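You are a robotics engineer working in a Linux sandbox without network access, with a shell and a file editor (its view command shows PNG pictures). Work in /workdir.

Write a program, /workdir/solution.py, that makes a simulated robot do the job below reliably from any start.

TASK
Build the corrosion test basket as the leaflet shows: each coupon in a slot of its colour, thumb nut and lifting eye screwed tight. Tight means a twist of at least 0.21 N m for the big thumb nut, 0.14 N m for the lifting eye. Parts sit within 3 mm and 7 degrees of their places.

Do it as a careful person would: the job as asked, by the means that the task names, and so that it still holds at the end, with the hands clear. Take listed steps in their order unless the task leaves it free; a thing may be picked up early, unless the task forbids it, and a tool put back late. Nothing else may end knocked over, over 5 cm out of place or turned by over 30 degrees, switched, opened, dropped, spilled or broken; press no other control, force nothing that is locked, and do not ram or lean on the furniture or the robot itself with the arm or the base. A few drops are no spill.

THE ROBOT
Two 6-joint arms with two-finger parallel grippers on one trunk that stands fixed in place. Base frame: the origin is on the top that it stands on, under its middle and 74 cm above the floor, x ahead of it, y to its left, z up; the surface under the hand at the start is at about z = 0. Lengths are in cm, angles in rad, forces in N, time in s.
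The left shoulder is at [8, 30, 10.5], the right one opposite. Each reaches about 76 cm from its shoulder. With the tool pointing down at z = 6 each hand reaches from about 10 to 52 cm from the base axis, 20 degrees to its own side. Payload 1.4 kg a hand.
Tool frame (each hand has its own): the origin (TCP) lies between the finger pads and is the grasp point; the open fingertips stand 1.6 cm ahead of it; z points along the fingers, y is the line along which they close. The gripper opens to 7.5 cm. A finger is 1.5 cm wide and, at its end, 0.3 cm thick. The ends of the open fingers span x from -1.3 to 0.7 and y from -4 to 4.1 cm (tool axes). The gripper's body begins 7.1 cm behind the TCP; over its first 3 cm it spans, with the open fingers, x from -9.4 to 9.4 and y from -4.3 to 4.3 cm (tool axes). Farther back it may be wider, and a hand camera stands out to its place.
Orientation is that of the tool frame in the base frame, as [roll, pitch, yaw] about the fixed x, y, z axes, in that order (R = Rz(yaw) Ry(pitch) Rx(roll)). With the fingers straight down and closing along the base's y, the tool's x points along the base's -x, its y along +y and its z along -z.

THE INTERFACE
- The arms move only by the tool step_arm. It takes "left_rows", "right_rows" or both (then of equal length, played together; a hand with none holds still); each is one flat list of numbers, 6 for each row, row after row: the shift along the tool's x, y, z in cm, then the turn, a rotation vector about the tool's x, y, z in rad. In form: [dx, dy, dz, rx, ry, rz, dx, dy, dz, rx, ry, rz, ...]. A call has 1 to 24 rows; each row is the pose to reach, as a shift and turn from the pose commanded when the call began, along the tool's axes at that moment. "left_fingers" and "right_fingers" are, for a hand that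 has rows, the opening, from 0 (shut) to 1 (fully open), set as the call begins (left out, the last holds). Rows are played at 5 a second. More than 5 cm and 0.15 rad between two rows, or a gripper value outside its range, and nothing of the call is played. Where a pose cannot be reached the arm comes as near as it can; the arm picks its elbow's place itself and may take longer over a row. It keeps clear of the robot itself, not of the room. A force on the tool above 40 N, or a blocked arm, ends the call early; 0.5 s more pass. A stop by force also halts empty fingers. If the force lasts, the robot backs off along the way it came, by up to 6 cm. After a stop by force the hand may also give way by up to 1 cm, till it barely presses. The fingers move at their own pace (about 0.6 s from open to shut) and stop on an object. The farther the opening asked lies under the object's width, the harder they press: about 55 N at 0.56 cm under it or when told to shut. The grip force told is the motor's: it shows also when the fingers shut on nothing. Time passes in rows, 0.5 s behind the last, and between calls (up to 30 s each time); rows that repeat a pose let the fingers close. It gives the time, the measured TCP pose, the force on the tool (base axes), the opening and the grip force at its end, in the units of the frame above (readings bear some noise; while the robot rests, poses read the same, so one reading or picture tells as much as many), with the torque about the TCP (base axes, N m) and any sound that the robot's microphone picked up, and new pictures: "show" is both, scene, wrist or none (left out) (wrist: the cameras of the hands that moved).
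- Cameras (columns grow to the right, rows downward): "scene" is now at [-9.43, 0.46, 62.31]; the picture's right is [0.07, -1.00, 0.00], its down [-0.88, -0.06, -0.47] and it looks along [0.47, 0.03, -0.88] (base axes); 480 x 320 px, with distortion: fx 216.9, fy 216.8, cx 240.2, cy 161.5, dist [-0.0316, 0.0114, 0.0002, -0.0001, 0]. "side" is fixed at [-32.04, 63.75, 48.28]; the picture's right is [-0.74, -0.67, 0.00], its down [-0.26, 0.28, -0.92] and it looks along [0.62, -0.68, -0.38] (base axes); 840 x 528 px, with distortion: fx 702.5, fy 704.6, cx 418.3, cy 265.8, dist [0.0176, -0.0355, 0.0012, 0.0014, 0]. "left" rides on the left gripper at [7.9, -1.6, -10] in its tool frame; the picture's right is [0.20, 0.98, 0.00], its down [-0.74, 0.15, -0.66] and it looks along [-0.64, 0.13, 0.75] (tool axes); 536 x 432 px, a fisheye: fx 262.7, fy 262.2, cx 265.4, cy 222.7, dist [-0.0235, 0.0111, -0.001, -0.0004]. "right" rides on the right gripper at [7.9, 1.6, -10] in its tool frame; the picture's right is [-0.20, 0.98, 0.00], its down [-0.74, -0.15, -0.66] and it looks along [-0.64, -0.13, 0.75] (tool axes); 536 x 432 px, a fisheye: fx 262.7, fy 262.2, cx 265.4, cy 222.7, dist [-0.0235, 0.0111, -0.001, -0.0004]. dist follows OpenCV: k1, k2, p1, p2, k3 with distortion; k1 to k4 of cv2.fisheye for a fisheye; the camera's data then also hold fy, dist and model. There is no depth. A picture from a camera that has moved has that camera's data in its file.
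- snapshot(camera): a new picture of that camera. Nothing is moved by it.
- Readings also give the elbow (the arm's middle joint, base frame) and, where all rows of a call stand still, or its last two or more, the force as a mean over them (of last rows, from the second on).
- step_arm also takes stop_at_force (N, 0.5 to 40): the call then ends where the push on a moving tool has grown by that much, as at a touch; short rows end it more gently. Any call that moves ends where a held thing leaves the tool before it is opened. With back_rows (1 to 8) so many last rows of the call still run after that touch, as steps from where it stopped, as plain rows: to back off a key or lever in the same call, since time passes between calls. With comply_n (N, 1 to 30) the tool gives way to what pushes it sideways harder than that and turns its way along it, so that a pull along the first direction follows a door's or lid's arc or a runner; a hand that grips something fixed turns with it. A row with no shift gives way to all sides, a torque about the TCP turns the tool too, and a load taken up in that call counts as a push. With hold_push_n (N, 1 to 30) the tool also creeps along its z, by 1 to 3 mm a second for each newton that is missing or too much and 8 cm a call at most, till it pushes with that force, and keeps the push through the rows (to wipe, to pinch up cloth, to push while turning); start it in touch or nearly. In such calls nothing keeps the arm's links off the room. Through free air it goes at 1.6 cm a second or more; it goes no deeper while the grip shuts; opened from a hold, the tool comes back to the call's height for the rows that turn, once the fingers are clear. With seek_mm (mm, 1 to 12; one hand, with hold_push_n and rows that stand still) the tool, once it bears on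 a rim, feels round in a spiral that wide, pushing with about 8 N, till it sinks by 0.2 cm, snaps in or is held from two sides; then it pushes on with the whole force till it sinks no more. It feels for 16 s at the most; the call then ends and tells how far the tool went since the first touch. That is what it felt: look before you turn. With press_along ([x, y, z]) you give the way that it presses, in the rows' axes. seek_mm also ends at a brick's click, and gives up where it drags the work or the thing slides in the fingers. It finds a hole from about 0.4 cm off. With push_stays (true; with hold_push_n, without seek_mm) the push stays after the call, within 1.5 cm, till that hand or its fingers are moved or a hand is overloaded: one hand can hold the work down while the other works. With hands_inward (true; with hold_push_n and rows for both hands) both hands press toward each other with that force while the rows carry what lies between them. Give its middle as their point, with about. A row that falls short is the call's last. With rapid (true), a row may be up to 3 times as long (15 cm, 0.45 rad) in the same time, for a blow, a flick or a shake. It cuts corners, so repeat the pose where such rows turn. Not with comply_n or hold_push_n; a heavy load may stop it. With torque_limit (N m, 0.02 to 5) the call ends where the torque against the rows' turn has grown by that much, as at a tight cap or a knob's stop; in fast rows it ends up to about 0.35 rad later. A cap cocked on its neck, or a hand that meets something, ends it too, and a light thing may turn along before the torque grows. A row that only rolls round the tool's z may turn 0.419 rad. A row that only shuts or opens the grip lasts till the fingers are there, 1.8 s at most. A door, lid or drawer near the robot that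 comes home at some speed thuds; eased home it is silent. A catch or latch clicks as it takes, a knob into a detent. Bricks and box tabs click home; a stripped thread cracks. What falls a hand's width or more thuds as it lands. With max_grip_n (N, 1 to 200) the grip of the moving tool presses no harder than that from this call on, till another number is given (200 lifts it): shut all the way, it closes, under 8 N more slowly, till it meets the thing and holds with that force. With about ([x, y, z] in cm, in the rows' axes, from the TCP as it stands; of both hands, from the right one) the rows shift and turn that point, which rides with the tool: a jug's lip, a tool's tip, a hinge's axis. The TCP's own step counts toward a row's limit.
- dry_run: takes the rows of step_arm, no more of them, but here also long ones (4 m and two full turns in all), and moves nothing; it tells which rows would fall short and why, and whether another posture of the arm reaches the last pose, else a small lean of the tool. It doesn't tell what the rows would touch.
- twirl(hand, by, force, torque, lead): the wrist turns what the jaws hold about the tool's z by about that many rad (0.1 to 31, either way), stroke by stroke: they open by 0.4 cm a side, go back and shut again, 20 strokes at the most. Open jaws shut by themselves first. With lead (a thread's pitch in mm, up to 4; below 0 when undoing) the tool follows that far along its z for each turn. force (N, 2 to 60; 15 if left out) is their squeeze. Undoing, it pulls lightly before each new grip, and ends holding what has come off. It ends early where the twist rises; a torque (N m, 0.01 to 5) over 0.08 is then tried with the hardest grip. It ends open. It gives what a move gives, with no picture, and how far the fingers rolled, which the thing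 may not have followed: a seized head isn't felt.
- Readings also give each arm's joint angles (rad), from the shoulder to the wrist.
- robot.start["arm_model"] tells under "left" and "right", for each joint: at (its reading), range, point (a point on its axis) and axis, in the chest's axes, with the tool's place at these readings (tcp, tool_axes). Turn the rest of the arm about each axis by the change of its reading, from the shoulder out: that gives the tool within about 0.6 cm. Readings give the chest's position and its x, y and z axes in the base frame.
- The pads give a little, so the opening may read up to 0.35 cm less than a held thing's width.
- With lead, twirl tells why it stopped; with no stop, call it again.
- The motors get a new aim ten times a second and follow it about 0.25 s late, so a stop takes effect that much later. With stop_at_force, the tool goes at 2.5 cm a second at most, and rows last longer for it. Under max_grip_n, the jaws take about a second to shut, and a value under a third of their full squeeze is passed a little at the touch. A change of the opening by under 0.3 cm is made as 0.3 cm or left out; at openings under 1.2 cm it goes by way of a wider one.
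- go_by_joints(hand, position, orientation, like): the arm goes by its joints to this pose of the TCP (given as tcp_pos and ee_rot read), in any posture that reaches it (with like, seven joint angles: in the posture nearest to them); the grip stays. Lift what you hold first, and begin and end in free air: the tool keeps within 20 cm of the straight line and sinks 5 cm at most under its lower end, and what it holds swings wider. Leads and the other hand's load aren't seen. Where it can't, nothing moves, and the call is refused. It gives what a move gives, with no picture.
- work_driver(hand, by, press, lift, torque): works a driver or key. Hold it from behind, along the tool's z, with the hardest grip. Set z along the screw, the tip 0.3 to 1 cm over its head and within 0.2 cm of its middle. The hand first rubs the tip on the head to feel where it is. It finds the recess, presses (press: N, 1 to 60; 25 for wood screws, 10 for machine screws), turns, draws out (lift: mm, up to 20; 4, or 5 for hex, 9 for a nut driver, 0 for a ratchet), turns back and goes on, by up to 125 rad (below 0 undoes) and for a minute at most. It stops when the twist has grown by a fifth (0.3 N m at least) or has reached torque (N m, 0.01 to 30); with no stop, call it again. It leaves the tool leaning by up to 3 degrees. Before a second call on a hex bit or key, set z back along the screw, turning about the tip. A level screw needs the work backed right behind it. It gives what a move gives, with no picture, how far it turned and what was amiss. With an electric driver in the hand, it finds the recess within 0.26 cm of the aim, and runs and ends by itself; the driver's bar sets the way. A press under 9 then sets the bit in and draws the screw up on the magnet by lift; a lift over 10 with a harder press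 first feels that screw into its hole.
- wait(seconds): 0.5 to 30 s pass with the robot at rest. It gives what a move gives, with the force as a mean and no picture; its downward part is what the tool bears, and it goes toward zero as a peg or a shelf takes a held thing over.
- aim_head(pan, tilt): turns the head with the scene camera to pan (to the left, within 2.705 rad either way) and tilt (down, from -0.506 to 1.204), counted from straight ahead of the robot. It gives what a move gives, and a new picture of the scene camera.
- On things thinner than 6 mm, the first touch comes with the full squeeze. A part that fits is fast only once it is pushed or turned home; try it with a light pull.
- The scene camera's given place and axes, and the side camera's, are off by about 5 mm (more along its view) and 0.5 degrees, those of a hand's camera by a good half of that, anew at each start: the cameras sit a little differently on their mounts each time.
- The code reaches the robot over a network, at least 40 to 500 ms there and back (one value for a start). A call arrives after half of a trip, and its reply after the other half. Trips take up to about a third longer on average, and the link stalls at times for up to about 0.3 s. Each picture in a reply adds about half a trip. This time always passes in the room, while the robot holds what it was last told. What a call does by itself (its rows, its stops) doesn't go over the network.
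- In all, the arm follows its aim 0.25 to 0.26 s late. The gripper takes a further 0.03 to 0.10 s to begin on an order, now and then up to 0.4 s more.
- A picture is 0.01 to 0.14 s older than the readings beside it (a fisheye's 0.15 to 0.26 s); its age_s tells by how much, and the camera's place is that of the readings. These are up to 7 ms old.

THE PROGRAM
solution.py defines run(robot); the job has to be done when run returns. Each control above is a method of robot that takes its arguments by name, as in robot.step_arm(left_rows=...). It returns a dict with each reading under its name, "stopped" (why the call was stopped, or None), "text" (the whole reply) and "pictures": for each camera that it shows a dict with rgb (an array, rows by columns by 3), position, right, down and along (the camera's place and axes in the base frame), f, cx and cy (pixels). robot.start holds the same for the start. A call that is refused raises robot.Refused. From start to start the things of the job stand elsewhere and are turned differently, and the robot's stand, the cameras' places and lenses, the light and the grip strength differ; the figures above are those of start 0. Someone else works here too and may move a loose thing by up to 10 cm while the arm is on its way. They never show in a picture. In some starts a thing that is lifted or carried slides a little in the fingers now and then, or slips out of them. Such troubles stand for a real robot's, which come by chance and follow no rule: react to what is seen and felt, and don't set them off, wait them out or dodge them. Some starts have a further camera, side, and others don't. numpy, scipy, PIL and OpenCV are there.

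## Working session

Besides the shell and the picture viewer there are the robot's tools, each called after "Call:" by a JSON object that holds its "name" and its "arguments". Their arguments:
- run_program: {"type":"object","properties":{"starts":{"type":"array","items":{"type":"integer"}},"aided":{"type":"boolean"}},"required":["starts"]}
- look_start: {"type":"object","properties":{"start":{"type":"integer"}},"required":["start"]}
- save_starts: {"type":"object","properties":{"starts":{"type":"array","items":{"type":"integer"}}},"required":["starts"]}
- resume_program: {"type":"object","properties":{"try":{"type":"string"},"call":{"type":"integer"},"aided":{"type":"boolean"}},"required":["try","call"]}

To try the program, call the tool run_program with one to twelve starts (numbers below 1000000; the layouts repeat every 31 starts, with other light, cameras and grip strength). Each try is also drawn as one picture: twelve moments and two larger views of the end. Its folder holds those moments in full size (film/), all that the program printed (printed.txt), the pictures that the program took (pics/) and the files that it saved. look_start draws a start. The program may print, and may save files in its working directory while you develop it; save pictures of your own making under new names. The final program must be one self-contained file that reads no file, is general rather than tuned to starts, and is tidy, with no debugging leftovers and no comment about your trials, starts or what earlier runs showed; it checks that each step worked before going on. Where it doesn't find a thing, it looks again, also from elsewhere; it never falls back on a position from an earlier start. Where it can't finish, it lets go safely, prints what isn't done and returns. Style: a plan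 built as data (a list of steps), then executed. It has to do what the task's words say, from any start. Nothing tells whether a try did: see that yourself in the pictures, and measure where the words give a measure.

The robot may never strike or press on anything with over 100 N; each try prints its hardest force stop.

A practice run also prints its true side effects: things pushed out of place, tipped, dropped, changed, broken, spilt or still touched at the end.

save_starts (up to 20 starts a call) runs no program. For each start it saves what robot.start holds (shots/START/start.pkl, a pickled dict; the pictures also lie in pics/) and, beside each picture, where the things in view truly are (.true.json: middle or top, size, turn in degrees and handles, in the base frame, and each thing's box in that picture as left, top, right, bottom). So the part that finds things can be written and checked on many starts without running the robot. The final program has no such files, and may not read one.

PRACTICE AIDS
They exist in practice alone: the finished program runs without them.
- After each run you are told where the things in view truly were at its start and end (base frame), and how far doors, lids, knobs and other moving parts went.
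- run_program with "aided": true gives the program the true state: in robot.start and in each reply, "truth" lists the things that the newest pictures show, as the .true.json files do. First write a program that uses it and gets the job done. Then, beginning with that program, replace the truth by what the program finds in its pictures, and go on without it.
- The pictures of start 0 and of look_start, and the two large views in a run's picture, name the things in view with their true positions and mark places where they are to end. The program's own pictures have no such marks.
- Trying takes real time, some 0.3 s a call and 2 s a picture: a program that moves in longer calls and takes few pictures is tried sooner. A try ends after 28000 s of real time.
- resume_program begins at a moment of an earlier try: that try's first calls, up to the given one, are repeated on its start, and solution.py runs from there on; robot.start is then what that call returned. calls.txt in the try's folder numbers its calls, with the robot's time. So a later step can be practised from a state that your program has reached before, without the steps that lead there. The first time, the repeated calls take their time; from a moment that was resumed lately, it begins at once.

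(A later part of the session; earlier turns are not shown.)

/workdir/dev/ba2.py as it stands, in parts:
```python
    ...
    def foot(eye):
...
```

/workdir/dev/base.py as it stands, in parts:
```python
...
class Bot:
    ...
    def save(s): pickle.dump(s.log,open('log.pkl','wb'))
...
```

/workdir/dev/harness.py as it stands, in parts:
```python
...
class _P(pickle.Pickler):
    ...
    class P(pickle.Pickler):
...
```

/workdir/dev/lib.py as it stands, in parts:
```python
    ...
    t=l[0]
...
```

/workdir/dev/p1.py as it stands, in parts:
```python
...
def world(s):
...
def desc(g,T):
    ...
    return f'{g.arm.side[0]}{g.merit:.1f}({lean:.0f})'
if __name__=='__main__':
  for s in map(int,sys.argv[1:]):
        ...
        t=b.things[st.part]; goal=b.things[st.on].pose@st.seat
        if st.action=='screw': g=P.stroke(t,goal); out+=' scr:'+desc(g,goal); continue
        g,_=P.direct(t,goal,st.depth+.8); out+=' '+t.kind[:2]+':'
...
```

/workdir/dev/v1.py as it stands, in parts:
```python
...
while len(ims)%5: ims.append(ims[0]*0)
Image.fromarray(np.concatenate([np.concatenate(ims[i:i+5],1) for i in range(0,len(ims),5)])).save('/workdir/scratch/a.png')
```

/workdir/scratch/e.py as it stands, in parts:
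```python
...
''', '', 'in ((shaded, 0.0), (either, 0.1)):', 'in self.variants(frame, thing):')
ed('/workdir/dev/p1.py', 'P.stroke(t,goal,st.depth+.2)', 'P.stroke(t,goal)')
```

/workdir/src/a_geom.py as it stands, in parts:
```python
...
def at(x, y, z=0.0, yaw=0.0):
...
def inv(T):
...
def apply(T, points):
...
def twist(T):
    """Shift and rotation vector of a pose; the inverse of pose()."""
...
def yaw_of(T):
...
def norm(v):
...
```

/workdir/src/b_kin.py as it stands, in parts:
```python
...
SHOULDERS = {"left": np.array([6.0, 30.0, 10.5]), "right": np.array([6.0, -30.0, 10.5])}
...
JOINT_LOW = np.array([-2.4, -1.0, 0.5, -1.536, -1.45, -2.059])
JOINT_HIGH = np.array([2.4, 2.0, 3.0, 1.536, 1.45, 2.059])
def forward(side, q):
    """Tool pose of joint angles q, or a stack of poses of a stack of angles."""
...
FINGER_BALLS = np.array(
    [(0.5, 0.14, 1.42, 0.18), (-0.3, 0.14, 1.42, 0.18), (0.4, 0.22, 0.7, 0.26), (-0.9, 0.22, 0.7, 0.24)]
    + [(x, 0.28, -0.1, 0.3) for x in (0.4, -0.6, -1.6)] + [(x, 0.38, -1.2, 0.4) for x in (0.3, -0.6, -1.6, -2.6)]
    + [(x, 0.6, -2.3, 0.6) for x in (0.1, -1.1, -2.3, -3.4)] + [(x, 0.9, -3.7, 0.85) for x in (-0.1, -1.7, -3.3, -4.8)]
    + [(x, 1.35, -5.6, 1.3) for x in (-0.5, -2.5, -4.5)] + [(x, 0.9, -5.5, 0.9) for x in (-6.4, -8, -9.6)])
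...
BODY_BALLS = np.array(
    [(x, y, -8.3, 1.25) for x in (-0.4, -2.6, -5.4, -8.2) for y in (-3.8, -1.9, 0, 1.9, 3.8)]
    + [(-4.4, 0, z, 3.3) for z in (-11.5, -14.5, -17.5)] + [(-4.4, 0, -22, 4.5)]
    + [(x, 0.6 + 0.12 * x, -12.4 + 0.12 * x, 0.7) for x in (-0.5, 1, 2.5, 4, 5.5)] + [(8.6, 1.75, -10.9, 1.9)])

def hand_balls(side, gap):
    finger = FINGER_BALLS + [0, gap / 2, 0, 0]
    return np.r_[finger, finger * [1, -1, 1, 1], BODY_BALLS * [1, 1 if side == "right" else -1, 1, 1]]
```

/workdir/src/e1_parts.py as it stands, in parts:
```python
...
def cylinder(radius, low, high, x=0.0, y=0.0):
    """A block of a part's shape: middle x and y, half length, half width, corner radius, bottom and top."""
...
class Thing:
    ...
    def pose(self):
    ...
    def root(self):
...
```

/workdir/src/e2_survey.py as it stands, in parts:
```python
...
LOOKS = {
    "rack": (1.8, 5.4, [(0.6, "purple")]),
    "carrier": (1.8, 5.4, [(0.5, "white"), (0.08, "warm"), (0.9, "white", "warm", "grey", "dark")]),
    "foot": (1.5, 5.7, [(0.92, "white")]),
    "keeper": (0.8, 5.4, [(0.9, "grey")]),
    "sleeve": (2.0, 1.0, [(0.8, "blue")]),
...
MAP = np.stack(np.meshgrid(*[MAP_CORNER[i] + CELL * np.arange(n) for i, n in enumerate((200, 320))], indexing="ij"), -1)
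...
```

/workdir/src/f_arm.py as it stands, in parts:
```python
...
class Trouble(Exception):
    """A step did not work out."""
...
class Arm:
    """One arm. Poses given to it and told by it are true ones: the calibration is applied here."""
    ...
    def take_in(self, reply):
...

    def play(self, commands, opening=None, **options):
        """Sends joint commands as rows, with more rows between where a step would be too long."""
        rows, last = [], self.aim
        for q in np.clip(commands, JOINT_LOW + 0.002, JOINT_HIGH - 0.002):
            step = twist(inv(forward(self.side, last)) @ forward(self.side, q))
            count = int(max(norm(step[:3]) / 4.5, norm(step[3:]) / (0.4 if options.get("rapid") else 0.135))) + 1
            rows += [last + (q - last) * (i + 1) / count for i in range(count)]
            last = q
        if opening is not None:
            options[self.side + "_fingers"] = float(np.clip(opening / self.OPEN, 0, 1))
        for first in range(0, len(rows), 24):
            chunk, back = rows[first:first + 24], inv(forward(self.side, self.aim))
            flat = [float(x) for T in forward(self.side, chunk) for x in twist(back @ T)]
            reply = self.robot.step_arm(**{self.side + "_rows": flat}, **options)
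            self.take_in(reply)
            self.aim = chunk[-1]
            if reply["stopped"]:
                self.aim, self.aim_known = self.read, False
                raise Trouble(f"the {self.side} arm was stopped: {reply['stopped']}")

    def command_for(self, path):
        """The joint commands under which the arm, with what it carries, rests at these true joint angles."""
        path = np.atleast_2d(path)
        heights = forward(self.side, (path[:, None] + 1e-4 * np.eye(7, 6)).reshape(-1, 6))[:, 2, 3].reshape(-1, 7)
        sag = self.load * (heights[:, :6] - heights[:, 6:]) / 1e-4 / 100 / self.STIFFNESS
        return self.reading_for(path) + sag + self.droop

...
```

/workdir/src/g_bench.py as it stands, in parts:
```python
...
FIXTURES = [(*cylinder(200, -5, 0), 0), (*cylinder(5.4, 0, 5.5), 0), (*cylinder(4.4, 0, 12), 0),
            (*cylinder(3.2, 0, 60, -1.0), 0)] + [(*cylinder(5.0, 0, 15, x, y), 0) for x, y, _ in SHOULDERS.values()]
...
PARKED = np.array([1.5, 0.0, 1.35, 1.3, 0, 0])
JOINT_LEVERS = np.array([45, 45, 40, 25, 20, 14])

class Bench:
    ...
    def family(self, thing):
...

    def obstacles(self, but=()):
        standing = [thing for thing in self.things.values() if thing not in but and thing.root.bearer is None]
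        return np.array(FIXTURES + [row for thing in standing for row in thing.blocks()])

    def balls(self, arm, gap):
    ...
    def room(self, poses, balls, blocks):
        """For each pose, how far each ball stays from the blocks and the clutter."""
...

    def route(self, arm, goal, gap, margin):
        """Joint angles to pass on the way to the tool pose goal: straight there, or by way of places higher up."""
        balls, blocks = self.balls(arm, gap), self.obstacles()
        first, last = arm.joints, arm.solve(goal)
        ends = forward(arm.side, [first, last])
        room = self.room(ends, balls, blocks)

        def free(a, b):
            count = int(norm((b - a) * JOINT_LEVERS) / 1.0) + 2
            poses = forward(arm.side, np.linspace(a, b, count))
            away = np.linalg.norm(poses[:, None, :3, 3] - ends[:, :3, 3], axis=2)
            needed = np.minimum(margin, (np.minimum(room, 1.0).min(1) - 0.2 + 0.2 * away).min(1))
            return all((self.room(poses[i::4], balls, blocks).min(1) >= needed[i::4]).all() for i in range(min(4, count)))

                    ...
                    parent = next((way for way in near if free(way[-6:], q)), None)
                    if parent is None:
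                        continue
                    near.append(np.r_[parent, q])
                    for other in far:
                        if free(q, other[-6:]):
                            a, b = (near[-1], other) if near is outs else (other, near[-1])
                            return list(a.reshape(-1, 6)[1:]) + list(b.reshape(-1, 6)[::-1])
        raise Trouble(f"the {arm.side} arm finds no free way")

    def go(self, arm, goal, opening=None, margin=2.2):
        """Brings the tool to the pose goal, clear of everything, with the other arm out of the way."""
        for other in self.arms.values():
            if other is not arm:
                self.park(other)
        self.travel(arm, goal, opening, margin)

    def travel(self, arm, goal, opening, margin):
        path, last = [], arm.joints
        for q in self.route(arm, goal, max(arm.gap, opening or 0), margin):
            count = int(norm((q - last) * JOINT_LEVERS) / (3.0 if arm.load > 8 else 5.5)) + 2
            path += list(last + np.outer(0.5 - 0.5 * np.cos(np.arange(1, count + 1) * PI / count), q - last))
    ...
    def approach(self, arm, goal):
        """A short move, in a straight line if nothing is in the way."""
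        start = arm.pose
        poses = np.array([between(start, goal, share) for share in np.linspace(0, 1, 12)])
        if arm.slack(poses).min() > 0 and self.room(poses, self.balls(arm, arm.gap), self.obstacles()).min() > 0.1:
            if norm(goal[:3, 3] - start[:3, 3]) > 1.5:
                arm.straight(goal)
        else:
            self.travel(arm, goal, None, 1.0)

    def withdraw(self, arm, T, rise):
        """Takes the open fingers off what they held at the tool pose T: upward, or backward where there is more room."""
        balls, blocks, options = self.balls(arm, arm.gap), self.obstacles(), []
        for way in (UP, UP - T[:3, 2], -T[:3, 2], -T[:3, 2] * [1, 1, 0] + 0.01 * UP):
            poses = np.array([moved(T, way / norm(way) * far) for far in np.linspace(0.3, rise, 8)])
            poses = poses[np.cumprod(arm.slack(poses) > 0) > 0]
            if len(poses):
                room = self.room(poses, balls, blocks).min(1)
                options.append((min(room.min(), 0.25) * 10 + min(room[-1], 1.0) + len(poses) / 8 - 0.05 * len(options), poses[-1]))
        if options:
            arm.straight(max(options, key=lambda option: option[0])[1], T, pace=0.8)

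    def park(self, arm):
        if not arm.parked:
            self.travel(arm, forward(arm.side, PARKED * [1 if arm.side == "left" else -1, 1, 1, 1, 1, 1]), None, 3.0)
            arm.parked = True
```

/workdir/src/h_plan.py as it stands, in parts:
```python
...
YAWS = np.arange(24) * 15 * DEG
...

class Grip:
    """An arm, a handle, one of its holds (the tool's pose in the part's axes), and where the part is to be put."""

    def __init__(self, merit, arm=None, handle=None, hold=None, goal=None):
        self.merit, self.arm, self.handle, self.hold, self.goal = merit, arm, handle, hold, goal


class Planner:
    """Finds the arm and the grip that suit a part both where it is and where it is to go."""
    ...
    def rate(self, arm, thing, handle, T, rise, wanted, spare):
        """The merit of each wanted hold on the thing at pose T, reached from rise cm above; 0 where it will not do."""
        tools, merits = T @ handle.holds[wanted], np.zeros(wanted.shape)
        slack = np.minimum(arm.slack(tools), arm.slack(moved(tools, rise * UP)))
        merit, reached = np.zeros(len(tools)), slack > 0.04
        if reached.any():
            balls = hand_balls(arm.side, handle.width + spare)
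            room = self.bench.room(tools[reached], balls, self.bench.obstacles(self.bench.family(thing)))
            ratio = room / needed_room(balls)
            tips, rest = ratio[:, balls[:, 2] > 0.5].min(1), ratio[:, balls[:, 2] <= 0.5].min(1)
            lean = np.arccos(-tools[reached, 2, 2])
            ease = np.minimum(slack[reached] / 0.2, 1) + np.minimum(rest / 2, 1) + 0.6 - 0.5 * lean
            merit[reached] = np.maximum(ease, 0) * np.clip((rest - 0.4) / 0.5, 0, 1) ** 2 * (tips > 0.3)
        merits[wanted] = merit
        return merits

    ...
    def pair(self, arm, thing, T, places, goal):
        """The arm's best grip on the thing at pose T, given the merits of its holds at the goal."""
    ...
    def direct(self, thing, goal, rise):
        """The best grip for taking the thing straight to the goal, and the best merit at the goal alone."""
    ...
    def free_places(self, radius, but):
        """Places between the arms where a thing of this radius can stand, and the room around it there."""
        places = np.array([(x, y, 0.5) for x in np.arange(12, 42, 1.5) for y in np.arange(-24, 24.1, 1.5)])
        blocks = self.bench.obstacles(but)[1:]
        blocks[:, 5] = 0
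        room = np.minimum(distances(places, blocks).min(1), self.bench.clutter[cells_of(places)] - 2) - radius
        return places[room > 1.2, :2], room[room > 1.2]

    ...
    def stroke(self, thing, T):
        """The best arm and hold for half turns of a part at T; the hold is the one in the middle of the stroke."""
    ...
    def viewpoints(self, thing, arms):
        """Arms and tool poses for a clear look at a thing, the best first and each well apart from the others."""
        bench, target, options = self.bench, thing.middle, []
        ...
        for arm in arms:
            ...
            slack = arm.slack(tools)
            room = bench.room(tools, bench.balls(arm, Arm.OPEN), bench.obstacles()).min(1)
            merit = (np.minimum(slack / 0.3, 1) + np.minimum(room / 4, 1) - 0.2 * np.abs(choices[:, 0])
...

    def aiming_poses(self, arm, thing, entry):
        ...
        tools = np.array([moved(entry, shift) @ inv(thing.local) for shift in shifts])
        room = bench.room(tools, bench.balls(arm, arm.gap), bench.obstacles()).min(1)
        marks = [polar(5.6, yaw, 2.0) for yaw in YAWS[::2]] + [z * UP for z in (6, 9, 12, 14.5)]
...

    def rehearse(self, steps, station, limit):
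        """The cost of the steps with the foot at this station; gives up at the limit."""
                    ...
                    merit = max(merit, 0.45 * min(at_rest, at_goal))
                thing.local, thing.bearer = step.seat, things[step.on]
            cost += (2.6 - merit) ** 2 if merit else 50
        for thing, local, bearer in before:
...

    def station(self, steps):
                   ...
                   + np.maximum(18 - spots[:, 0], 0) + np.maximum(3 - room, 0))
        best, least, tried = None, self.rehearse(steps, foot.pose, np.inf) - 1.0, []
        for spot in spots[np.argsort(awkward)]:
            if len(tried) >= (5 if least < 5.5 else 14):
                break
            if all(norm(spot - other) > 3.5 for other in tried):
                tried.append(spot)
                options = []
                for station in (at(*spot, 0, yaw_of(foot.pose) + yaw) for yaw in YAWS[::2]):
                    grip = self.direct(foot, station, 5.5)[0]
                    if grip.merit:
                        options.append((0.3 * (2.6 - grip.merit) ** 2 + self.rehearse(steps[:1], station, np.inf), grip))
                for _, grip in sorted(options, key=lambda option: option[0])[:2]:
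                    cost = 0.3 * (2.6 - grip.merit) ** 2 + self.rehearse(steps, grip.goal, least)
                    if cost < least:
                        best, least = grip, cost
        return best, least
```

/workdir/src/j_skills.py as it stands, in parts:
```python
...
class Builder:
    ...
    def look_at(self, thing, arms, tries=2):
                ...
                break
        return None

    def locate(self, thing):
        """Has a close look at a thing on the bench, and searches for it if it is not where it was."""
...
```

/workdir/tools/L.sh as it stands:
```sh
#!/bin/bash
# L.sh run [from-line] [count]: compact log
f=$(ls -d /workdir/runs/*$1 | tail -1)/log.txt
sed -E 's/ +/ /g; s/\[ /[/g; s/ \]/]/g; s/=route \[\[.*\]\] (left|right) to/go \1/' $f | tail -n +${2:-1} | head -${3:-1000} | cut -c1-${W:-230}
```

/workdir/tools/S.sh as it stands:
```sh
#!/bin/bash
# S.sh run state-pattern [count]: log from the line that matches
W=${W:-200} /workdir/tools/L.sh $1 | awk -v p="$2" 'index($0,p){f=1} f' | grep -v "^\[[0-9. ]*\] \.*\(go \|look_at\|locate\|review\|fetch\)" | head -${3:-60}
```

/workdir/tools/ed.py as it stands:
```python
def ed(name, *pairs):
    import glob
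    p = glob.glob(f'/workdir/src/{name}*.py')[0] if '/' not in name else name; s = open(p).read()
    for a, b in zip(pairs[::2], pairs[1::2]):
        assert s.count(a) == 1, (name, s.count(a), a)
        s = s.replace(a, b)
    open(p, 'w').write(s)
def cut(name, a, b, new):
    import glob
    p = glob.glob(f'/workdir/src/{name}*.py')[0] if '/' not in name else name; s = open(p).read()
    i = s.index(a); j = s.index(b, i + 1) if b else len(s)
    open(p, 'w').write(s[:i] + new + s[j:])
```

```bash
cd /workdir; cp -r src scratch/src_025; cat > scratch/e1.py <<'EOF'
from ed import *
cut('f_arm', '    def play(self', '    def command_for', '''    def rows_to(self, start, end, turn):
        """Joint angles from start to end, in steps that are short enough for a row each."""
        rows = np.array([start, end])
        while True:
            poses = forward(self.side, rows)
            steps = np.array([twist(inv(A) @ B) for A, B in zip(poses, poses[1:])])
            if (np.linalg.norm(steps.reshape(-1, 2, 3), axis=2) < [4.5, turn]).all():
                return list(rows[1:])
            rows = np.linspace(start, end, len(rows) + 1)

    def play(self, commands, opening=None, **options):
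        """Sends joint commands as rows."""
        commands = np.r_[[self.aim], np.clip(commands, JOINT_LOW + 0.002, JOINT_HIGH - 0.002)]
        turn = 0.4 if options.get("rapid") else 0.135
        rows = [row for start, end in zip(commands, commands[1:]) for row in self.rows_to(start, end, turn)]
        if opening is not None:
            options[self.side + "_fingers"] = float(np.clip(opening / self.OPEN, 0, 1))
        for first in range(0, len(rows), 24):
            chunk, back = rows[first:first + 24], inv(forward(self.side, self.aim))
            flat = [float(x) for T in forward(self.side, chunk) for x in twist(back @ T)]
            try:
                reply = self.robot.step_arm(**{self.side + "_rows": flat}, **options)
            except self.robot.Refused as refusal:
                raise Trouble(f"a move of the {self.side} arm was refused: {refusal}") from refusal
            self.take_in(reply)
            self.aim = chunk[-1]
            if reply["stopped"] or "out of reach" in reply["text"]:
                self.aim, self.aim_known = self.read, False
                raise Trouble(f"the {self.side} arm was stopped: {reply['stopped'] or 'out of reach'}")

''')
ed('g_bench',
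'''    def obstacles(self, but=()):
        standing = [thing for thing in self.things.values() if thing not in but and thing.root.bearer is None]
        return np.array(FIXTURES + [row for thing in standing for row in thing.blocks()])
''', '''    def obstacles(self, arm=None, but=()):
        """The blocks that are in the way, with the parked arm if they are asked for the other one."""
        standing = [thing for thing in self.things.values() if thing not in but and thing.root.bearer is None]
        parked = [(*cylinder(7.5, 0, 42, x, y), 0) for side, (x, y, _) in SHOULDERS.items() if arm and side != arm.side]
        return np.array(FIXTURES + parked + [row for thing in standing for row in thing.blocks()])
''',
'''    def route(self, arm, goal, gap, margin):
        """Joint angles to pass on the way to the tool pose goal: straight there, or by way of places higher up."""
        balls, blocks = self.balls(arm, gap), self.obstacles()
''', '''    def route(self, arm, goal, gap, margin):
        """Joint angles to pass on the way to the tool pose goal: straight there, or by way of places higher up.

        The way keeps the margin from everything, except near its ends. None if there is no such way."""
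        balls, blocks = self.balls(arm, gap), self.obstacles(arm)
''',
'''0.2 + 0.2 * away).min(1))''', '''0.2 + 0.09 * margin * away).min(1))''',
'''        raise Trouble(f"the {arm.side} arm finds no free way")

    def go(self, arm, goal, opening=None, margin=2.2):''', '''        return None

    def go(self, arm, goal, opening=None):''',
'''        self.travel(arm, goal, opening, margin)

    def travel(self, arm, goal, opening, margin):
        path, last = [], arm.joints
        for q in self.route(arm, goal, max(arm.gap, opening or 0), margin):
''', '''        self.travel(arm, goal, opening)

    def travel(self, arm, goal, opening=None, widest=2.2):
        routes = (self.route(arm, goal, max(arm.gap, opening or 0), margin) for margin in MARGINS if margin <= widest)
        route, path, last = next(filter(None, routes), None), [], arm.joints
        if route is None:
            raise Trouble(f"the {arm.side} arm finds no free way")
        for q in route:
''',
'self.room(poses, self.balls(arm, arm.gap), self.obstacles()).min()', 'self.room(poses, self.balls(arm, arm.gap), self.obstacles(arm)).min()',
'self.travel(arm, goal, None, 1.0)', 'self.travel(arm, goal, widest=1.2)',
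'self.balls(arm, arm.gap), self.obstacles(), []', 'self.balls(arm, arm.gap), self.obstacles(arm), []',
'''1, 1, 1, 1, 1]), None, 3.0)''', '''1, 1, 1, 1, 1]), widest=3.0)''',
'''JOINT_LEVERS = ''', '''MARGINS = (3.0, 2.2, 1.2, 0.7, 0.3)
JOINT_LEVERS = ''')
ed('h_plan',
'self.bench.obstacles(self.bench.family(thing)))', 'self.bench.obstacles(arm, self.bench.family(thing)))',
'self.bench.obstacles(but)[1:]', 'self.bench.obstacles(but=but)[1:]',
'bench.balls(arm, Arm.OPEN), bench.obstacles())', 'bench.balls(arm, Arm.OPEN), bench.obstacles(arm))',
'bench.balls(arm, arm.gap), bench.obstacles())', 'bench.balls(arm, arm.gap), bench.obstacles(arm))',
'''            balls = hand_balls(arm.side, handle.width + spare)
''', '''            balls = np.r_[hand_balls(arm.side, handle.width + spare), finger_balls(handle.width)]
''')
ed('b_kin', '''def hand_balls(side, gap):
    finger = FINGER_BALLS + [0, gap / 2, 0, 0]
    return np.r_[finger, finger * [1, -1, 1, 1], BODY_BALLS * [1, 1 if side == "right" else -1, 1, 1]]
''', '''def finger_balls(gap):
    finger = FINGER_BALLS + [0, gap / 2, 0, 0]
    return np.r_[finger, finger * [1, -1, 1, 1]]


def hand_balls(side, gap):
    return np.r_[finger_balls(gap), BODY_BALLS * [1, 1 if side == "right" else -1, 1, 1]]
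''')
EOF
PYTHONPATH=tools python3 scratch/e1.py; grep -n "coupon [0-9]', " runs/025_*/log.txt | cut -c1-160; W=200 tools/S.sh 025_start11 "STATE" 400 | grep -n "pick\|TROUBLE\|STATE\|station" | head -40
```

```text
runs/025_start0/log.txt:49:[  23   54.8] ['coupon 1', 'coupon 2', 'coupon 3', 'coupon 4', 'coupon 5', 'coupon 6']
runs/025_start1/log.txt:49:[  24   68.5] ['coupon 1', 'coupon 2', 'coupon 3', 'coupon 4', 'coupon 5', 'coupon 6']
runs/025_start11/log.txt:49:[  21   39.2] ['coupon 1', 'coupon 2', 'coupon 3', 'coupon 4', 'coupon 5', 'coupon 6']
runs/025_start18/log.txt:48:[  21   44.6] ['coupon 1', 'coupon 2', 'coupon 3', 'coupon 4', 'coupon 5', 'coupon 6']
runs/025_start2/log.txt:52:[  21   41.2] ['coupon 1', 'coupon 2', 'coupon 3', 'coupon 4', 'coupon 5', 'coupon 6']
runs/025_start25/log.txt:49:[  21   42.5] ['coupon 1', 'coupon 2', 'coupon 3', 'coupon 4', 'coupon 5', 'coupon 6']
runs/025_start7/log.txt:52:[  21   43.7] ['coupon 1', 'coupon 2', 'coupon 3', 'coupon 4', 'coupon 5', 'coupon 6']
1:[21 39.2] STATE 21 stand foot
3:[22 39.2] .=station [grip(2.3 left),5.58] 
4:[22 39.2] .pick foot grip(2.3 left) None
11:[29 59.4] .=pick None tcp [35.92 0.55 15.26] lean 30 gap 0.77 F [1.2 -0.9 -11.8] lag [-2 -51 -50 -50 -46 6]
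25:[38 76.1] STATE 38 fit carrier
27:[39 76.1] ..pick carrier grip(2.4 left) foot
32:[45 89.3] ..=pick None tcp [18.46 9.93 6.57] lean 25 gap 2.34 F [0.3 -1.2 -3.2] lag [-4 -15 -11 23 -34 4]
56:[65 129.2] STATE 65 fit sleeve
58:[66 129.2] ..pick sleeve grip(2.3 left) foot
64:[74 149.4] ..=pick None tcp [14.28 -10.41 6.66] lean 30 gap 1.66 F [1.3 -0.2 -1.] lag [-3 -4 -8 13 -1 2]
97:[94 181.5] STATE 94 fit coupon 1
99:[95 181.5] ..pick coupon 1 grip(2.3 right) carrier
105:[105 212.2] ..=pick None tcp [26.34 -14.19 10.52] lean 35 gap 0.22 F [0.2 0.1 0.6] lag [-5 1 -3 2 2 4]
124:[116 228.8] STATE 116 fit coupon 2
126:[117 228.8] ..pick coupon 2 grip(2.3 right) carrier
131:[122 238.6] ..=pick None tcp [31.02 -14.25 10.35] lean 35 gap 0.22 F [0.5 0.5 -1.1] lag [0 -1 -5 2 3 1]
155:[134 256.8] STATE 134 fit coupon 3
157:[135 256.8] ..pick coupon 3 grip(0.4 left) carrier
162:[143 281.3] ..=pick None tcp [35.23 -13.01 9.95] lean 45 gap 0.19 F [0.9 -1.3 0.4] lag [-4 -10 -10 8 -2 3]
197:[157 309.5] TROUBLE the carrier is not where it was
223:[163 322.5] TROUBLE the carrier is not where it was
249:[169 334.6] TROUBLE the carrier is not where it was
275:[175 347.3] TROUBLE the carrier is not where it was
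301:[181 356.0] TROUBLE the carrier is not where it was
```

```bash
cd /workdir; cat > scratch/e2.py <<'EOF'
from ed import *
cut('h_plan', '        best, least, tried = None, self.rehearse', None, '''        best, least, tried = None, self.rehearse(steps, foot.pose, np.inf) - 1.0, []
        for spot in spots[np.argsort(awkward)]:
            if len(tried) >= (5 if least < 5.5 else 12 if least < 9 else 30):
                break
            if all(norm(spot - other) > 3.5 for other in tried):
                tried.append(spot)
                for yaws in YAWS.reshape(6, 4).T:
                    grips = [self.direct(foot, at(*spot, 0, yaw_of(foot.pose) + yaw), 5.5)[0] for yaw in yaws]
                    options = [(0.3 * penalty(grip.merit), grip) for grip in grips if grip.merit]
                    if options:
                        cost, grip = min(options, key=lambda pair: pair[0] + self.rehearse(steps[:1], pair[1].goal, np.inf))
                        cost += self.rehearse(steps, grip.goal, least - cost)
                        if cost < least:
                            best, least = grip, cost
        return best, least


''')
ed('h_plan', 'cost += (2.6 - merit) ** 2 if merit else 50', 'cost += penalty(merit)',
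'''class Grip:''', '''def penalty(merit):
    """What a grip of this merit costs when ways of doing the whole job are compared."""
    return (2.6 - merit) ** 2 + 8 * max(1 - merit, 0) if merit else 50


class Grip:''')
EOF
PYTHONPATH=tools python3 scratch/e2.py; time (python3 dev/p1.py 1 11 0 2 & python3 dev/p1.py 7 18 25 29; wait)
```

```text
7 t15 cost 54.5 [25.  2.]  ca:l2.1(-25) sl:r2.2(-30) co:r2.5(0) co:r2.3(35) co:r2.4(-5) co:r2.5(10) co:r2.5(10) co:r2.2(15) gu:r2.6(0) gu:r2.5(10) gu:r2.5(10) ke:l2.4(20) wa:l2.4(20) nu:l2.2(10) scr:l2.0(10) ey:vial1.9(43)r1.9(80) scr:-
1 t22 cost 51.6 [21.1 18.2] -> [28.5 10.5] l2.4(20)  ca:l2.3(-25) sl:r2.1(-30) co:l2.6(5) co:l2.5(10) co:l2.3(15) co:l2.3(35) co:l2.3(35) co:r2.3(35) gu:r2.3(-20) gu:l2.3(40) gu:r2.5(-10) ke:l2.4(20) wa:l2.5(10) nu:r2.3(30) scr:l2.3(0) ey:l2.0(80) scr:-
18 t17 cost 50.5 [14.4  4.9]  ca:l2.0(-25) sl:l2.1(-30) co:l2.1(15) co:l2.4(10) co:r2.6(0) co:r2.5(5) co:r2.5(10) co:r2.5(10) gu:r2.6(0) gu:r2.5(10) gu:r2.4(10) ke:l2.4(20) wa:l2.4(20) nu:l2.4(10) scr:l2.4(0) ey:r2.0(80) scr:-
11 t14 cost 51.5 [36.6  0. ] -> [30. -3.] r2.3(30)  ca:l2.2(-25) sl:l2.3(-30) co:r2.3(35) co:r2.4(-25) co:r2.5(5) co:r2.5(10) co:r2.5(10) co:r2.4(-10) gu:r2.6(0) gu:r2.5(10) gu:r2.4(-20) ke:l2.4(20) wa:r2.4(20) nu:r2.4(-20) scr:r1.9(10) ey:r1.9(90) scr:-
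25 t23 cost 51.5 [17.1 11. ] -> [16.5  0. ] l2.4(20)  ca:l2.4(-25) sl:l2.3(-30) co:r2.6(0) co:l2.3(15) co:l2.5(10) co:r2.3(35) co:r2.3(15) co:l2.3(40) gu:r2.4(10) gu:r2.5(-10) gu:r2.4(20) ke:l2.4(20) wa:r2.4(10) nu:l2.4(20) scr:r2.2(10) ey:l1.8(90) scr:-
0 t23 cost 51.7 [16.5  8.7] -> [18.  -1.5] l2.4(20)  ca:l2.3(-25) sl:r2.0(-20) co:r2.6(5) co:r2.6(0) co:r2.4(0) co:r2.3(35) co:r2.5(0) co:r2.5(0) gu:r2.6(0) gu:r2.6(0) gu:r2.5(10) ke:l2.4(20) wa:r2.5(10) nu:r2.4(20) scr:r2.2(10) ey:r1.7(90) scr:-
2 t19 cost 51.2 [43.4  4. ] -> [18.   1.5] l2.3(30)  ca:l2.3(-25) sl:l2.3(-30) co:r2.3(35) co:r2.6(0) co:r2.6(5) co:r2.6(5) co:r2.6(5) co:r2.3(35) gu:r2.5(0) gu:r2.6(0) gu:r2.5(-10) ke:l2.4(20) wa:l2.4(20) nu:l2.4(-20) scr:l2.2(10) ey:l1.9(85) scr:-
29 t24 cost 60.5 [36.6 10.3] -> [24.  0.] l2.4(20)  ca:l2.3(-25) sl:r2.1(-30) co:l2.3(15) co:r2.6(0) co:r2.6(5) co:r2.6(5) co:r2.5(5) co:r2.4(-10) gu:r2.6(0) gu:r2.5(10) gu:r2.5(-10) ke:l2.4(20) wa:r2.4(20) nu:r2.4(-20) scr:l2.0(10) ey:viar0.9(42)r1.2(80) scr:-
real	1m22.475s
user	2m40.136s
sys	0m0.507s
```

```bash
cd /workdir; cat > scratch/e3.py <<'EOF'
from ed import *
ed('h_plan', '''                thing.local, thing.bearer = step.seat, things[step.on]
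''', '''            thing.local, thing.bearer = step.seat, things[step.on]
''')
ed('/workdir/dev/p1.py', "out+=' scr:'+desc(g,goal); continue", "out+=' scr:'+desc(g,goal); t.local=st.seat; continue")
EOF
PYTHONPATH=tools python3 scratch/e3.py; export OMP_NUM_THREADS=1; time (python3 dev/p1.py $(seq 0 12) 44 14 15 > scratch/pa.txt & python3 dev/p1.py $(seq 16 30) > scratch/pb.txt; wait); cat scratch/pa.txt scratch/pb.txt | sed -E 's/ (ca|sl|co|gu|ke|wa|nu):/ /g; s/ +/ /g'
```

```text
0 t6 cost 2.1 [16.5 8.7] -> [18. -1.5] l2.4(20) l2.3(-25) r2.0(-20) r2.6(5) r2.6(0) r2.4(0) r2.3(35) r2.5(0) r2.5(0) r2.6(0) r2.6(0) r2.5(10) l2.4(20) r2.5(10) r2.4(20) scr:r2.2(10) ey:r1.7(90) scr:r2.0(5)
1 t6 cost 2.3 [21.1 18.2] -> [30. 6.] l2.4(20) l2.2(-25) r2.2(-30) l2.6(5) r2.1(15) r2.3(15) l2.3(35) l2.3(35) r2.3(35) r2.4(20) r2.4(-10) r2.5(-10) l2.4(20) l2.4(20) r2.4(20) scr:l2.1(10) ey:l2.0(80) scr:l1.8(5)
2 t7 cost 1.6 [43.4 4. ] -> [18. 1.5] l2.3(30) l2.3(-25) l2.3(-30) r2.3(35) r2.6(0) r2.6(5) r2.6(5) r2.6(5) r2.3(35) r2.5(0) r2.6(0) r2.5(-10) l2.4(20) l2.4(20) l2.4(-20) scr:l2.2(10) ey:l1.9(85) scr:l2.0(5)
3 t7 cost 4.6 [25.1 -2. ] l2.2(-20) r2.3(-30) r2.6(5) r2.6(0) r2.3(35) r2.3(35) r2.6(0) r2.6(5) r2.6(0) r2.6(0) r2.5(10) l2.4(20) r2.4(20) r2.4(20) scr:r2.1(10) ey:viar1.9(3)l1.9(80) scr:r1.8(5)
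4 t7 cost 2.6 [22.8 -2.5] l2.3(-25) r2.3(-30) r2.6(5) r2.6(0) r2.3(35) r2.3(35) r2.6(0) r2.3(15) r2.6(0) r2.6(0) r2.5(10) l2.4(20) r2.4(20) r2.4(20) scr:r2.1(10) ey:vial2.0(33)l2.0(80) scr:r1.9(5)
5 t7 cost 5.0 [22. 9.7] l2.3(-25) l2.3(-30) r2.4(-5) l2.3(15) r2.3(35) r2.1(15) r2.3(15) r1.9(20) r2.5(0) r2.4(20) r2.3(20) l2.4(20) l2.4(20) l2.4(10) scr:l2.4(0) ey:vial1.9(7)r1.9(80) scr:l2.1(0)
6 t6 cost 1.3 [11.6 11.1] -> [16.5 7.5] l2.4(20) l2.1(-25) l2.1(-30) l2.5(10) l2.5(10) r2.6(0) r2.5(10) r2.5(10) r2.3(15) r2.6(0) r2.5(10) r2.5(10) l2.4(20) l2.5(10) l2.4(20) scr:l2.4(0) ey:r2.0(80) scr:l2.1(0)
7 t8 cost 5.1 [25. 2.] l2.1(-25) r2.2(-30) r2.5(0) r2.3(35) r2.4(-5) r2.5(10) r2.5(10) r2.2(15) r2.6(0) r2.5(10) r2.5(10) l2.4(20) l2.4(20) l2.2(10) scr:l2.0(10) ey:vial1.9(43)r1.9(80) scr:l1.8(5)
8 t11 cost 3.9 [25.6 16.1] -> [37.5 18. ] l2.4(20) l2.3(-25) l2.3(-30) l2.6(5) l2.5(10) l2.3(15) l2.3(35) l2.3(35) r2.3(35) l2.1(30) l2.3(30) r2.3(30) l2.4(20) l2.4(20) l2.3(-20) scr:l2.0(10) ey:l1.2(80) scr:l1.8(5)
9 t13 cost 5.5 [33.9 2. ] -> [22.5 -1.5] l2.4(20) l2.4(-25) r2.2(-20) r2.5(10) r2.3(15) r2.6(5) r2.6(0) r2.3(35) r2.4(-10) r2.5(10) r2.6(0) r2.6(0) l2.4(20) l2.4(20) r2.4(20) scr:r2.1(10) ey:viar2.0(42)l2.0(80) scr:r1.9(5)
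10 t3 cost 0.8 [28.6 21. ] l2.2(-25) l2.3(-30) l2.6(0) l2.6(0) l2.6(0) l2.5(10) l1.9(30) l2.4(-15) l2.4(20) l2.4(-20) l2.3(30) l2.4(20) l2.5(10) l2.4(20) scr:l2.4(0) ey:r1.9(80) scr:l2.1(0)
11 t14 cost 51.5 [36.6 0. ] -> [30. -3.] r2.3(30) l2.2(-25) l2.3(-30) r2.3(35) r2.4(-25) r2.5(5) r2.5(10) r2.5(10) r2.4(-10) r2.6(0) r2.5(10) r2.4(-20) l2.4(20) r2.4(20) r2.4(-20) scr:r1.9(10) ey:r1.9(90) scr:-
12 t6 cost 0.7 [22.6 -7.3] l2.0(-25) r2.3(-30) r2.1(30) r2.3(35) r2.6(0) r2.6(0) r2.6(0) r2.6(0) r2.6(0) r2.6(0) r2.5(10) l2.4(20) r2.5(10) r2.4(-20) scr:r2.3(0) ey:r2.0(80) scr:r2.0(5)
44 t6 cost 1.0 [22.7 -3.2] l2.0(-25) r2.2(-30) r2.6(5) r2.6(0) r2.3(35) r2.3(35) r2.6(0) r2.4(0) r2.6(0) r2.6(0) r2.5(10) l2.4(20) r2.4(10) l2.4(20) scr:r2.1(0) ey:r1.9(85) scr:r1.9(5)
14 t6 cost 1.9 [31. 3.2] -> [25.5 6. ] l2.4(20) l2.3(-25) r2.3(-30) r2.3(15) r2.5(-5) r2.3(35) r2.4(0) r2.3(15) r2.3(15) r2.6(0) r2.5(-10) r2.4(20) l2.4(20) l2.4(20) r2.2(-20) scr:l2.2(0) ey:r1.9(90) scr:l1.9(5)
15 t7 cost 5.3 [20. 8.5] -> [15. 6.] l2.4(20) l2.2(-25) l2.3(-30) l2.6(5) r2.5(10) r2.5(10) l2.3(15) l2.3(15) r2.3(35) r2.5(10) r2.3(30) r2.4(-10) l2.4(20) l2.5(10) r2.2(-20) scr:l2.4(0) ey:vial1.9(23)r1.9(90) scr:l2.1(0)
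16 t6 cost 5.1 [ 19.4 -10.4] -> [21. -6.] r2.4(20) r2.2(-25) r2.3(-30) r2.6(0) r2.5(-15) r2.3(35) r2.6(0) r2.6(0) r2.5(0) r2.6(0) r2.6(0) r2.5(10) l2.4(20) r2.5(10) r2.3(-20) scr:r2.3(0) ey:viar2.0(33)l2.0(80) scr:r2.0(5)
17 t4 cost 0.3 [15.2 7.3] l2.2(-25) l2.3(-30) l2.3(15) r2.3(35) r2.6(0) r2.5(10) r2.5(10) r2.3(15) r2.6(0) r2.5(10) r2.5(10) l2.4(20) l2.4(20) l2.4(20) scr:l2.4(0) ey:r2.0(80) scr:l2.1(0)
18 t5 cost 0.8 [14.4 4.9] l2.0(-25) l2.1(-30) l2.1(15) l2.4(10) r2.6(0) r2.5(5) r2.5(10) r2.5(10) r2.6(0) r2.5(10) r2.4(10) l2.4(20) l2.4(20) l2.4(10) scr:l2.4(0) ey:r2.0(80) scr:l2.0(0)
19 t4 cost 2.7 [39.8 26.1] -> [34.5 15. ] l2.4(20) l2.4(-25) l1.9(30) l2.5(10) l2.3(15) l2.3(15) l2.2(35) l2.3(35) r2.3(35) l2.1(30) l2.3(40) r2.3(30) l2.4(20) l2.4(20) l2.4(-20) scr:l2.1(10) ey:r2.0(80) scr:l1.9(5)
20 t5 cost 1.7 [36.7 15.1] -> [18. 10.5] l2.4(20) l2.0(-25) r2.3(-30) r2.3(15) l2.4(5) l2.5(10) l2.5(10) l2.3(15) r2.3(15) r2.5(0) r2.5(-10) r2.4(20) l2.4(20) l2.5(10) l2.4(20) scr:l2.4(0) ey:r1.9(85) scr:l2.0(0)
21 t5 cost 5.1 [25.5 1.8] l2.1(-25) r2.3(-30) l2.0(20) r2.5(10) r2.5(10) r2.5(10) r2.6(0) r2.3(35) r2.5(10) r2.6(0) r2.5(-10) l2.4(20) r2.4(20) l2.4(20) scr:l2.0(10) ey:vial1.9(7)l1.9(80) scr:l1.8(5)
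22 t6 cost 5.3 [13.1 11.7] -> [18. 4.5] l2.4(20) l2.1(-25) r2.2(-30) r2.5(10) r2.6(0) l2.4(10) l2.3(15) r2.5(10) l2.3(35) r2.6(0) r2.6(0) r2.5(10) l2.4(20) l2.5(10) r2.4(-20) scr:l2.3(0) ey:viar2.0(7)l2.0(80) scr:l2.0(5)
23 t6 cost 5.3 [21.8 14.6] -> [24. 10.5] l2.4(20) l2.2(-25) l2.3(-30) l2.6(0) l2.6(5) l2.5(10) l2.3(35) l2.3(35) r2.3(35) l2.4(20) l2.3(30) r2.5(-10) l2.4(20) l2.5(10) l2.4(20) scr:l2.4(0) ey:viar1.9(33)r1.9(90) scr:l2.0(0)
24 t7 cost 5.0 [17.5 10.8] l1.9(-25) r2.1(-30) l2.5(10) l2.5(10) l2.5(10) r2.3(15) l2.1(30) l2.5(10) l2.4(20) r2.4(20) l2.4(20) l2.4(20) l2.4(20) l2.4(20) scr:l2.4(0) ey:vial1.9(-3)r1.9(90) scr:l2.0(0)
25 t7 cost 1.9 [17.1 11. ] -> [16.5 0. ] l2.4(20) l2.4(-25) l2.3(-30) r2.6(0) l2.3(15) l2.5(10) r2.3(35) r2.3(15) l2.3(40) r2.4(10) r2.5(-10) r2.4(20) l2.4(20) r2.4(10) l2.4(20) scr:r2.2(10) ey:l1.8(90) scr:r1.9(5)
26 t7 cost 2.0 [22.5 20.1] -> [13.5 -7.5] l2.3(40) l2.1(-25) l2.2(-30) r2.6(5) r2.3(15) l2.5(10) l2.5(10) l2.3(15) l2.3(35) r2.5(-10) r2.5(-10) r2.4(20) l2.4(20) r2.5(10) r2.4(20) scr:r2.4(0) ey:r1.7(80) scr:r2.1(0)
27 t7 cost 1.9 [23. 14.] -> [25.5 9. ] l2.4(20) l2.4(-25) l2.3(-30) r2.3(15) l2.3(35) l2.6(5) l2.5(10) l2.3(15) r2.3(15) r2.5(-10) r2.5(-10) r2.4(20) l2.4(20) l2.5(10) l2.4(20) scr:l2.3(0) ey:l1.7(90) scr:l2.0(5)
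28 t6 cost 1.2 [27.8 6.6] l2.2(-20) l2.2(-30) l2.4(10) l2.3(15) r2.2(-5) r2.3(15) r2.3(15) l2.3(40) r2.5(-10) r2.4(20) r2.4(-20) l2.4(20) l2.4(20) l2.4(-20) scr:l2.1(10) ey:r1.9(85) scr:l1.9(5)
29 t21 cost 11.1 [36.6 10.3] -> [27. 9.] l2.4(20) l2.1(-25) r2.1(-30) l2.3(15) r2.5(-15) l2.3(15) r2.3(15) l2.3(35) r2.4(-10) r2.5(-10) r2.4(20) r2.5(-10) l2.4(20) r2.4(20) r2.4(20) scr:l2.3(0) ey:viar0.9(42)r1.9(80) scr:l2.0(5)
30 t9 cost 5.7 [37.6 9.8] -> [15. -3.] r2.3(40) l2.0(-25) r2.2(-30) l2.5(10) l2.5(10) r2.6(0) r2.6(5) r2.5(10) r2.3(15) r2.6(0) r2.6(0) r2.1(10) l2.4(20) r2.5(10) r2.4(20) scr:r2.3(0) ey:vial2.0(33)l2.0(80) scr:r2.0(0)
real	2m3.040s
user	3m49.399s
sys	0m1.197s
```

```bash
cd /workdir; cat > dev/map.py <<'EOF'
# map.py N...: top view of layouts with free places and screw feasibility
exec(open('/workdir/dev/p1.py').read().split("if __name__")[0])
def draw(b,extra=()):
    im=np.full((560,880,3),255,np.uint8); P=lambda x,y:(int(440-8*y),int(500-8*x))
    g=(b.clutter<.5)
    for x,y in MAP[g]: cv2.circle(im,P(x,y),2,(200,200,200),-1)
    for x,y,hx,hy,r,lo,hi,yaw in b.obstacles()[1:]:
        if r: cv2.circle(im,P(x,y),int(8*r),(0,0,0),1)
        else: cv2.polylines(im,[np.array([P(*apply(at(x,y,0,yaw),(a*hx,c*hy,0))[:2]) for a,c in((1,1),(1,-1),(-1,-1),(-1,1))])],True,(0,0,0),1)
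    for n in LOOKS: cv2.putText(im,n,P(*b.things[n].pose[:2,3]),0,.45,(0,0,200),1)
    for xy,c in extra: cv2.circle(im,P(*xy),3,c,-1)
    return im
if __name__=='__main__':
    ims=[]
    for s in map(int,sys.argv[1:]):
        b=world(s); Pl=Planner(b); foot=b.things['foot']; sp,room=Pl.free_places(6.,[foot]); eye=b.things['eye']
        im0=draw(b); L=foot.local; ex=[]
        for p in sp:
            foot.local=at(*p); m=Pl.stroke(eye,at(*p,13.6)).merit; ex.append((p,(0,180,0) if m else (255,0,0)))
        foot.local=L; ims.append(draw(b,ex))
    Image.fromarray(np.vstack(ims)).save('/workdir/scratch/a.png')
EOF
python3 dev/map.py 11 29
```

```text
(no output)
```

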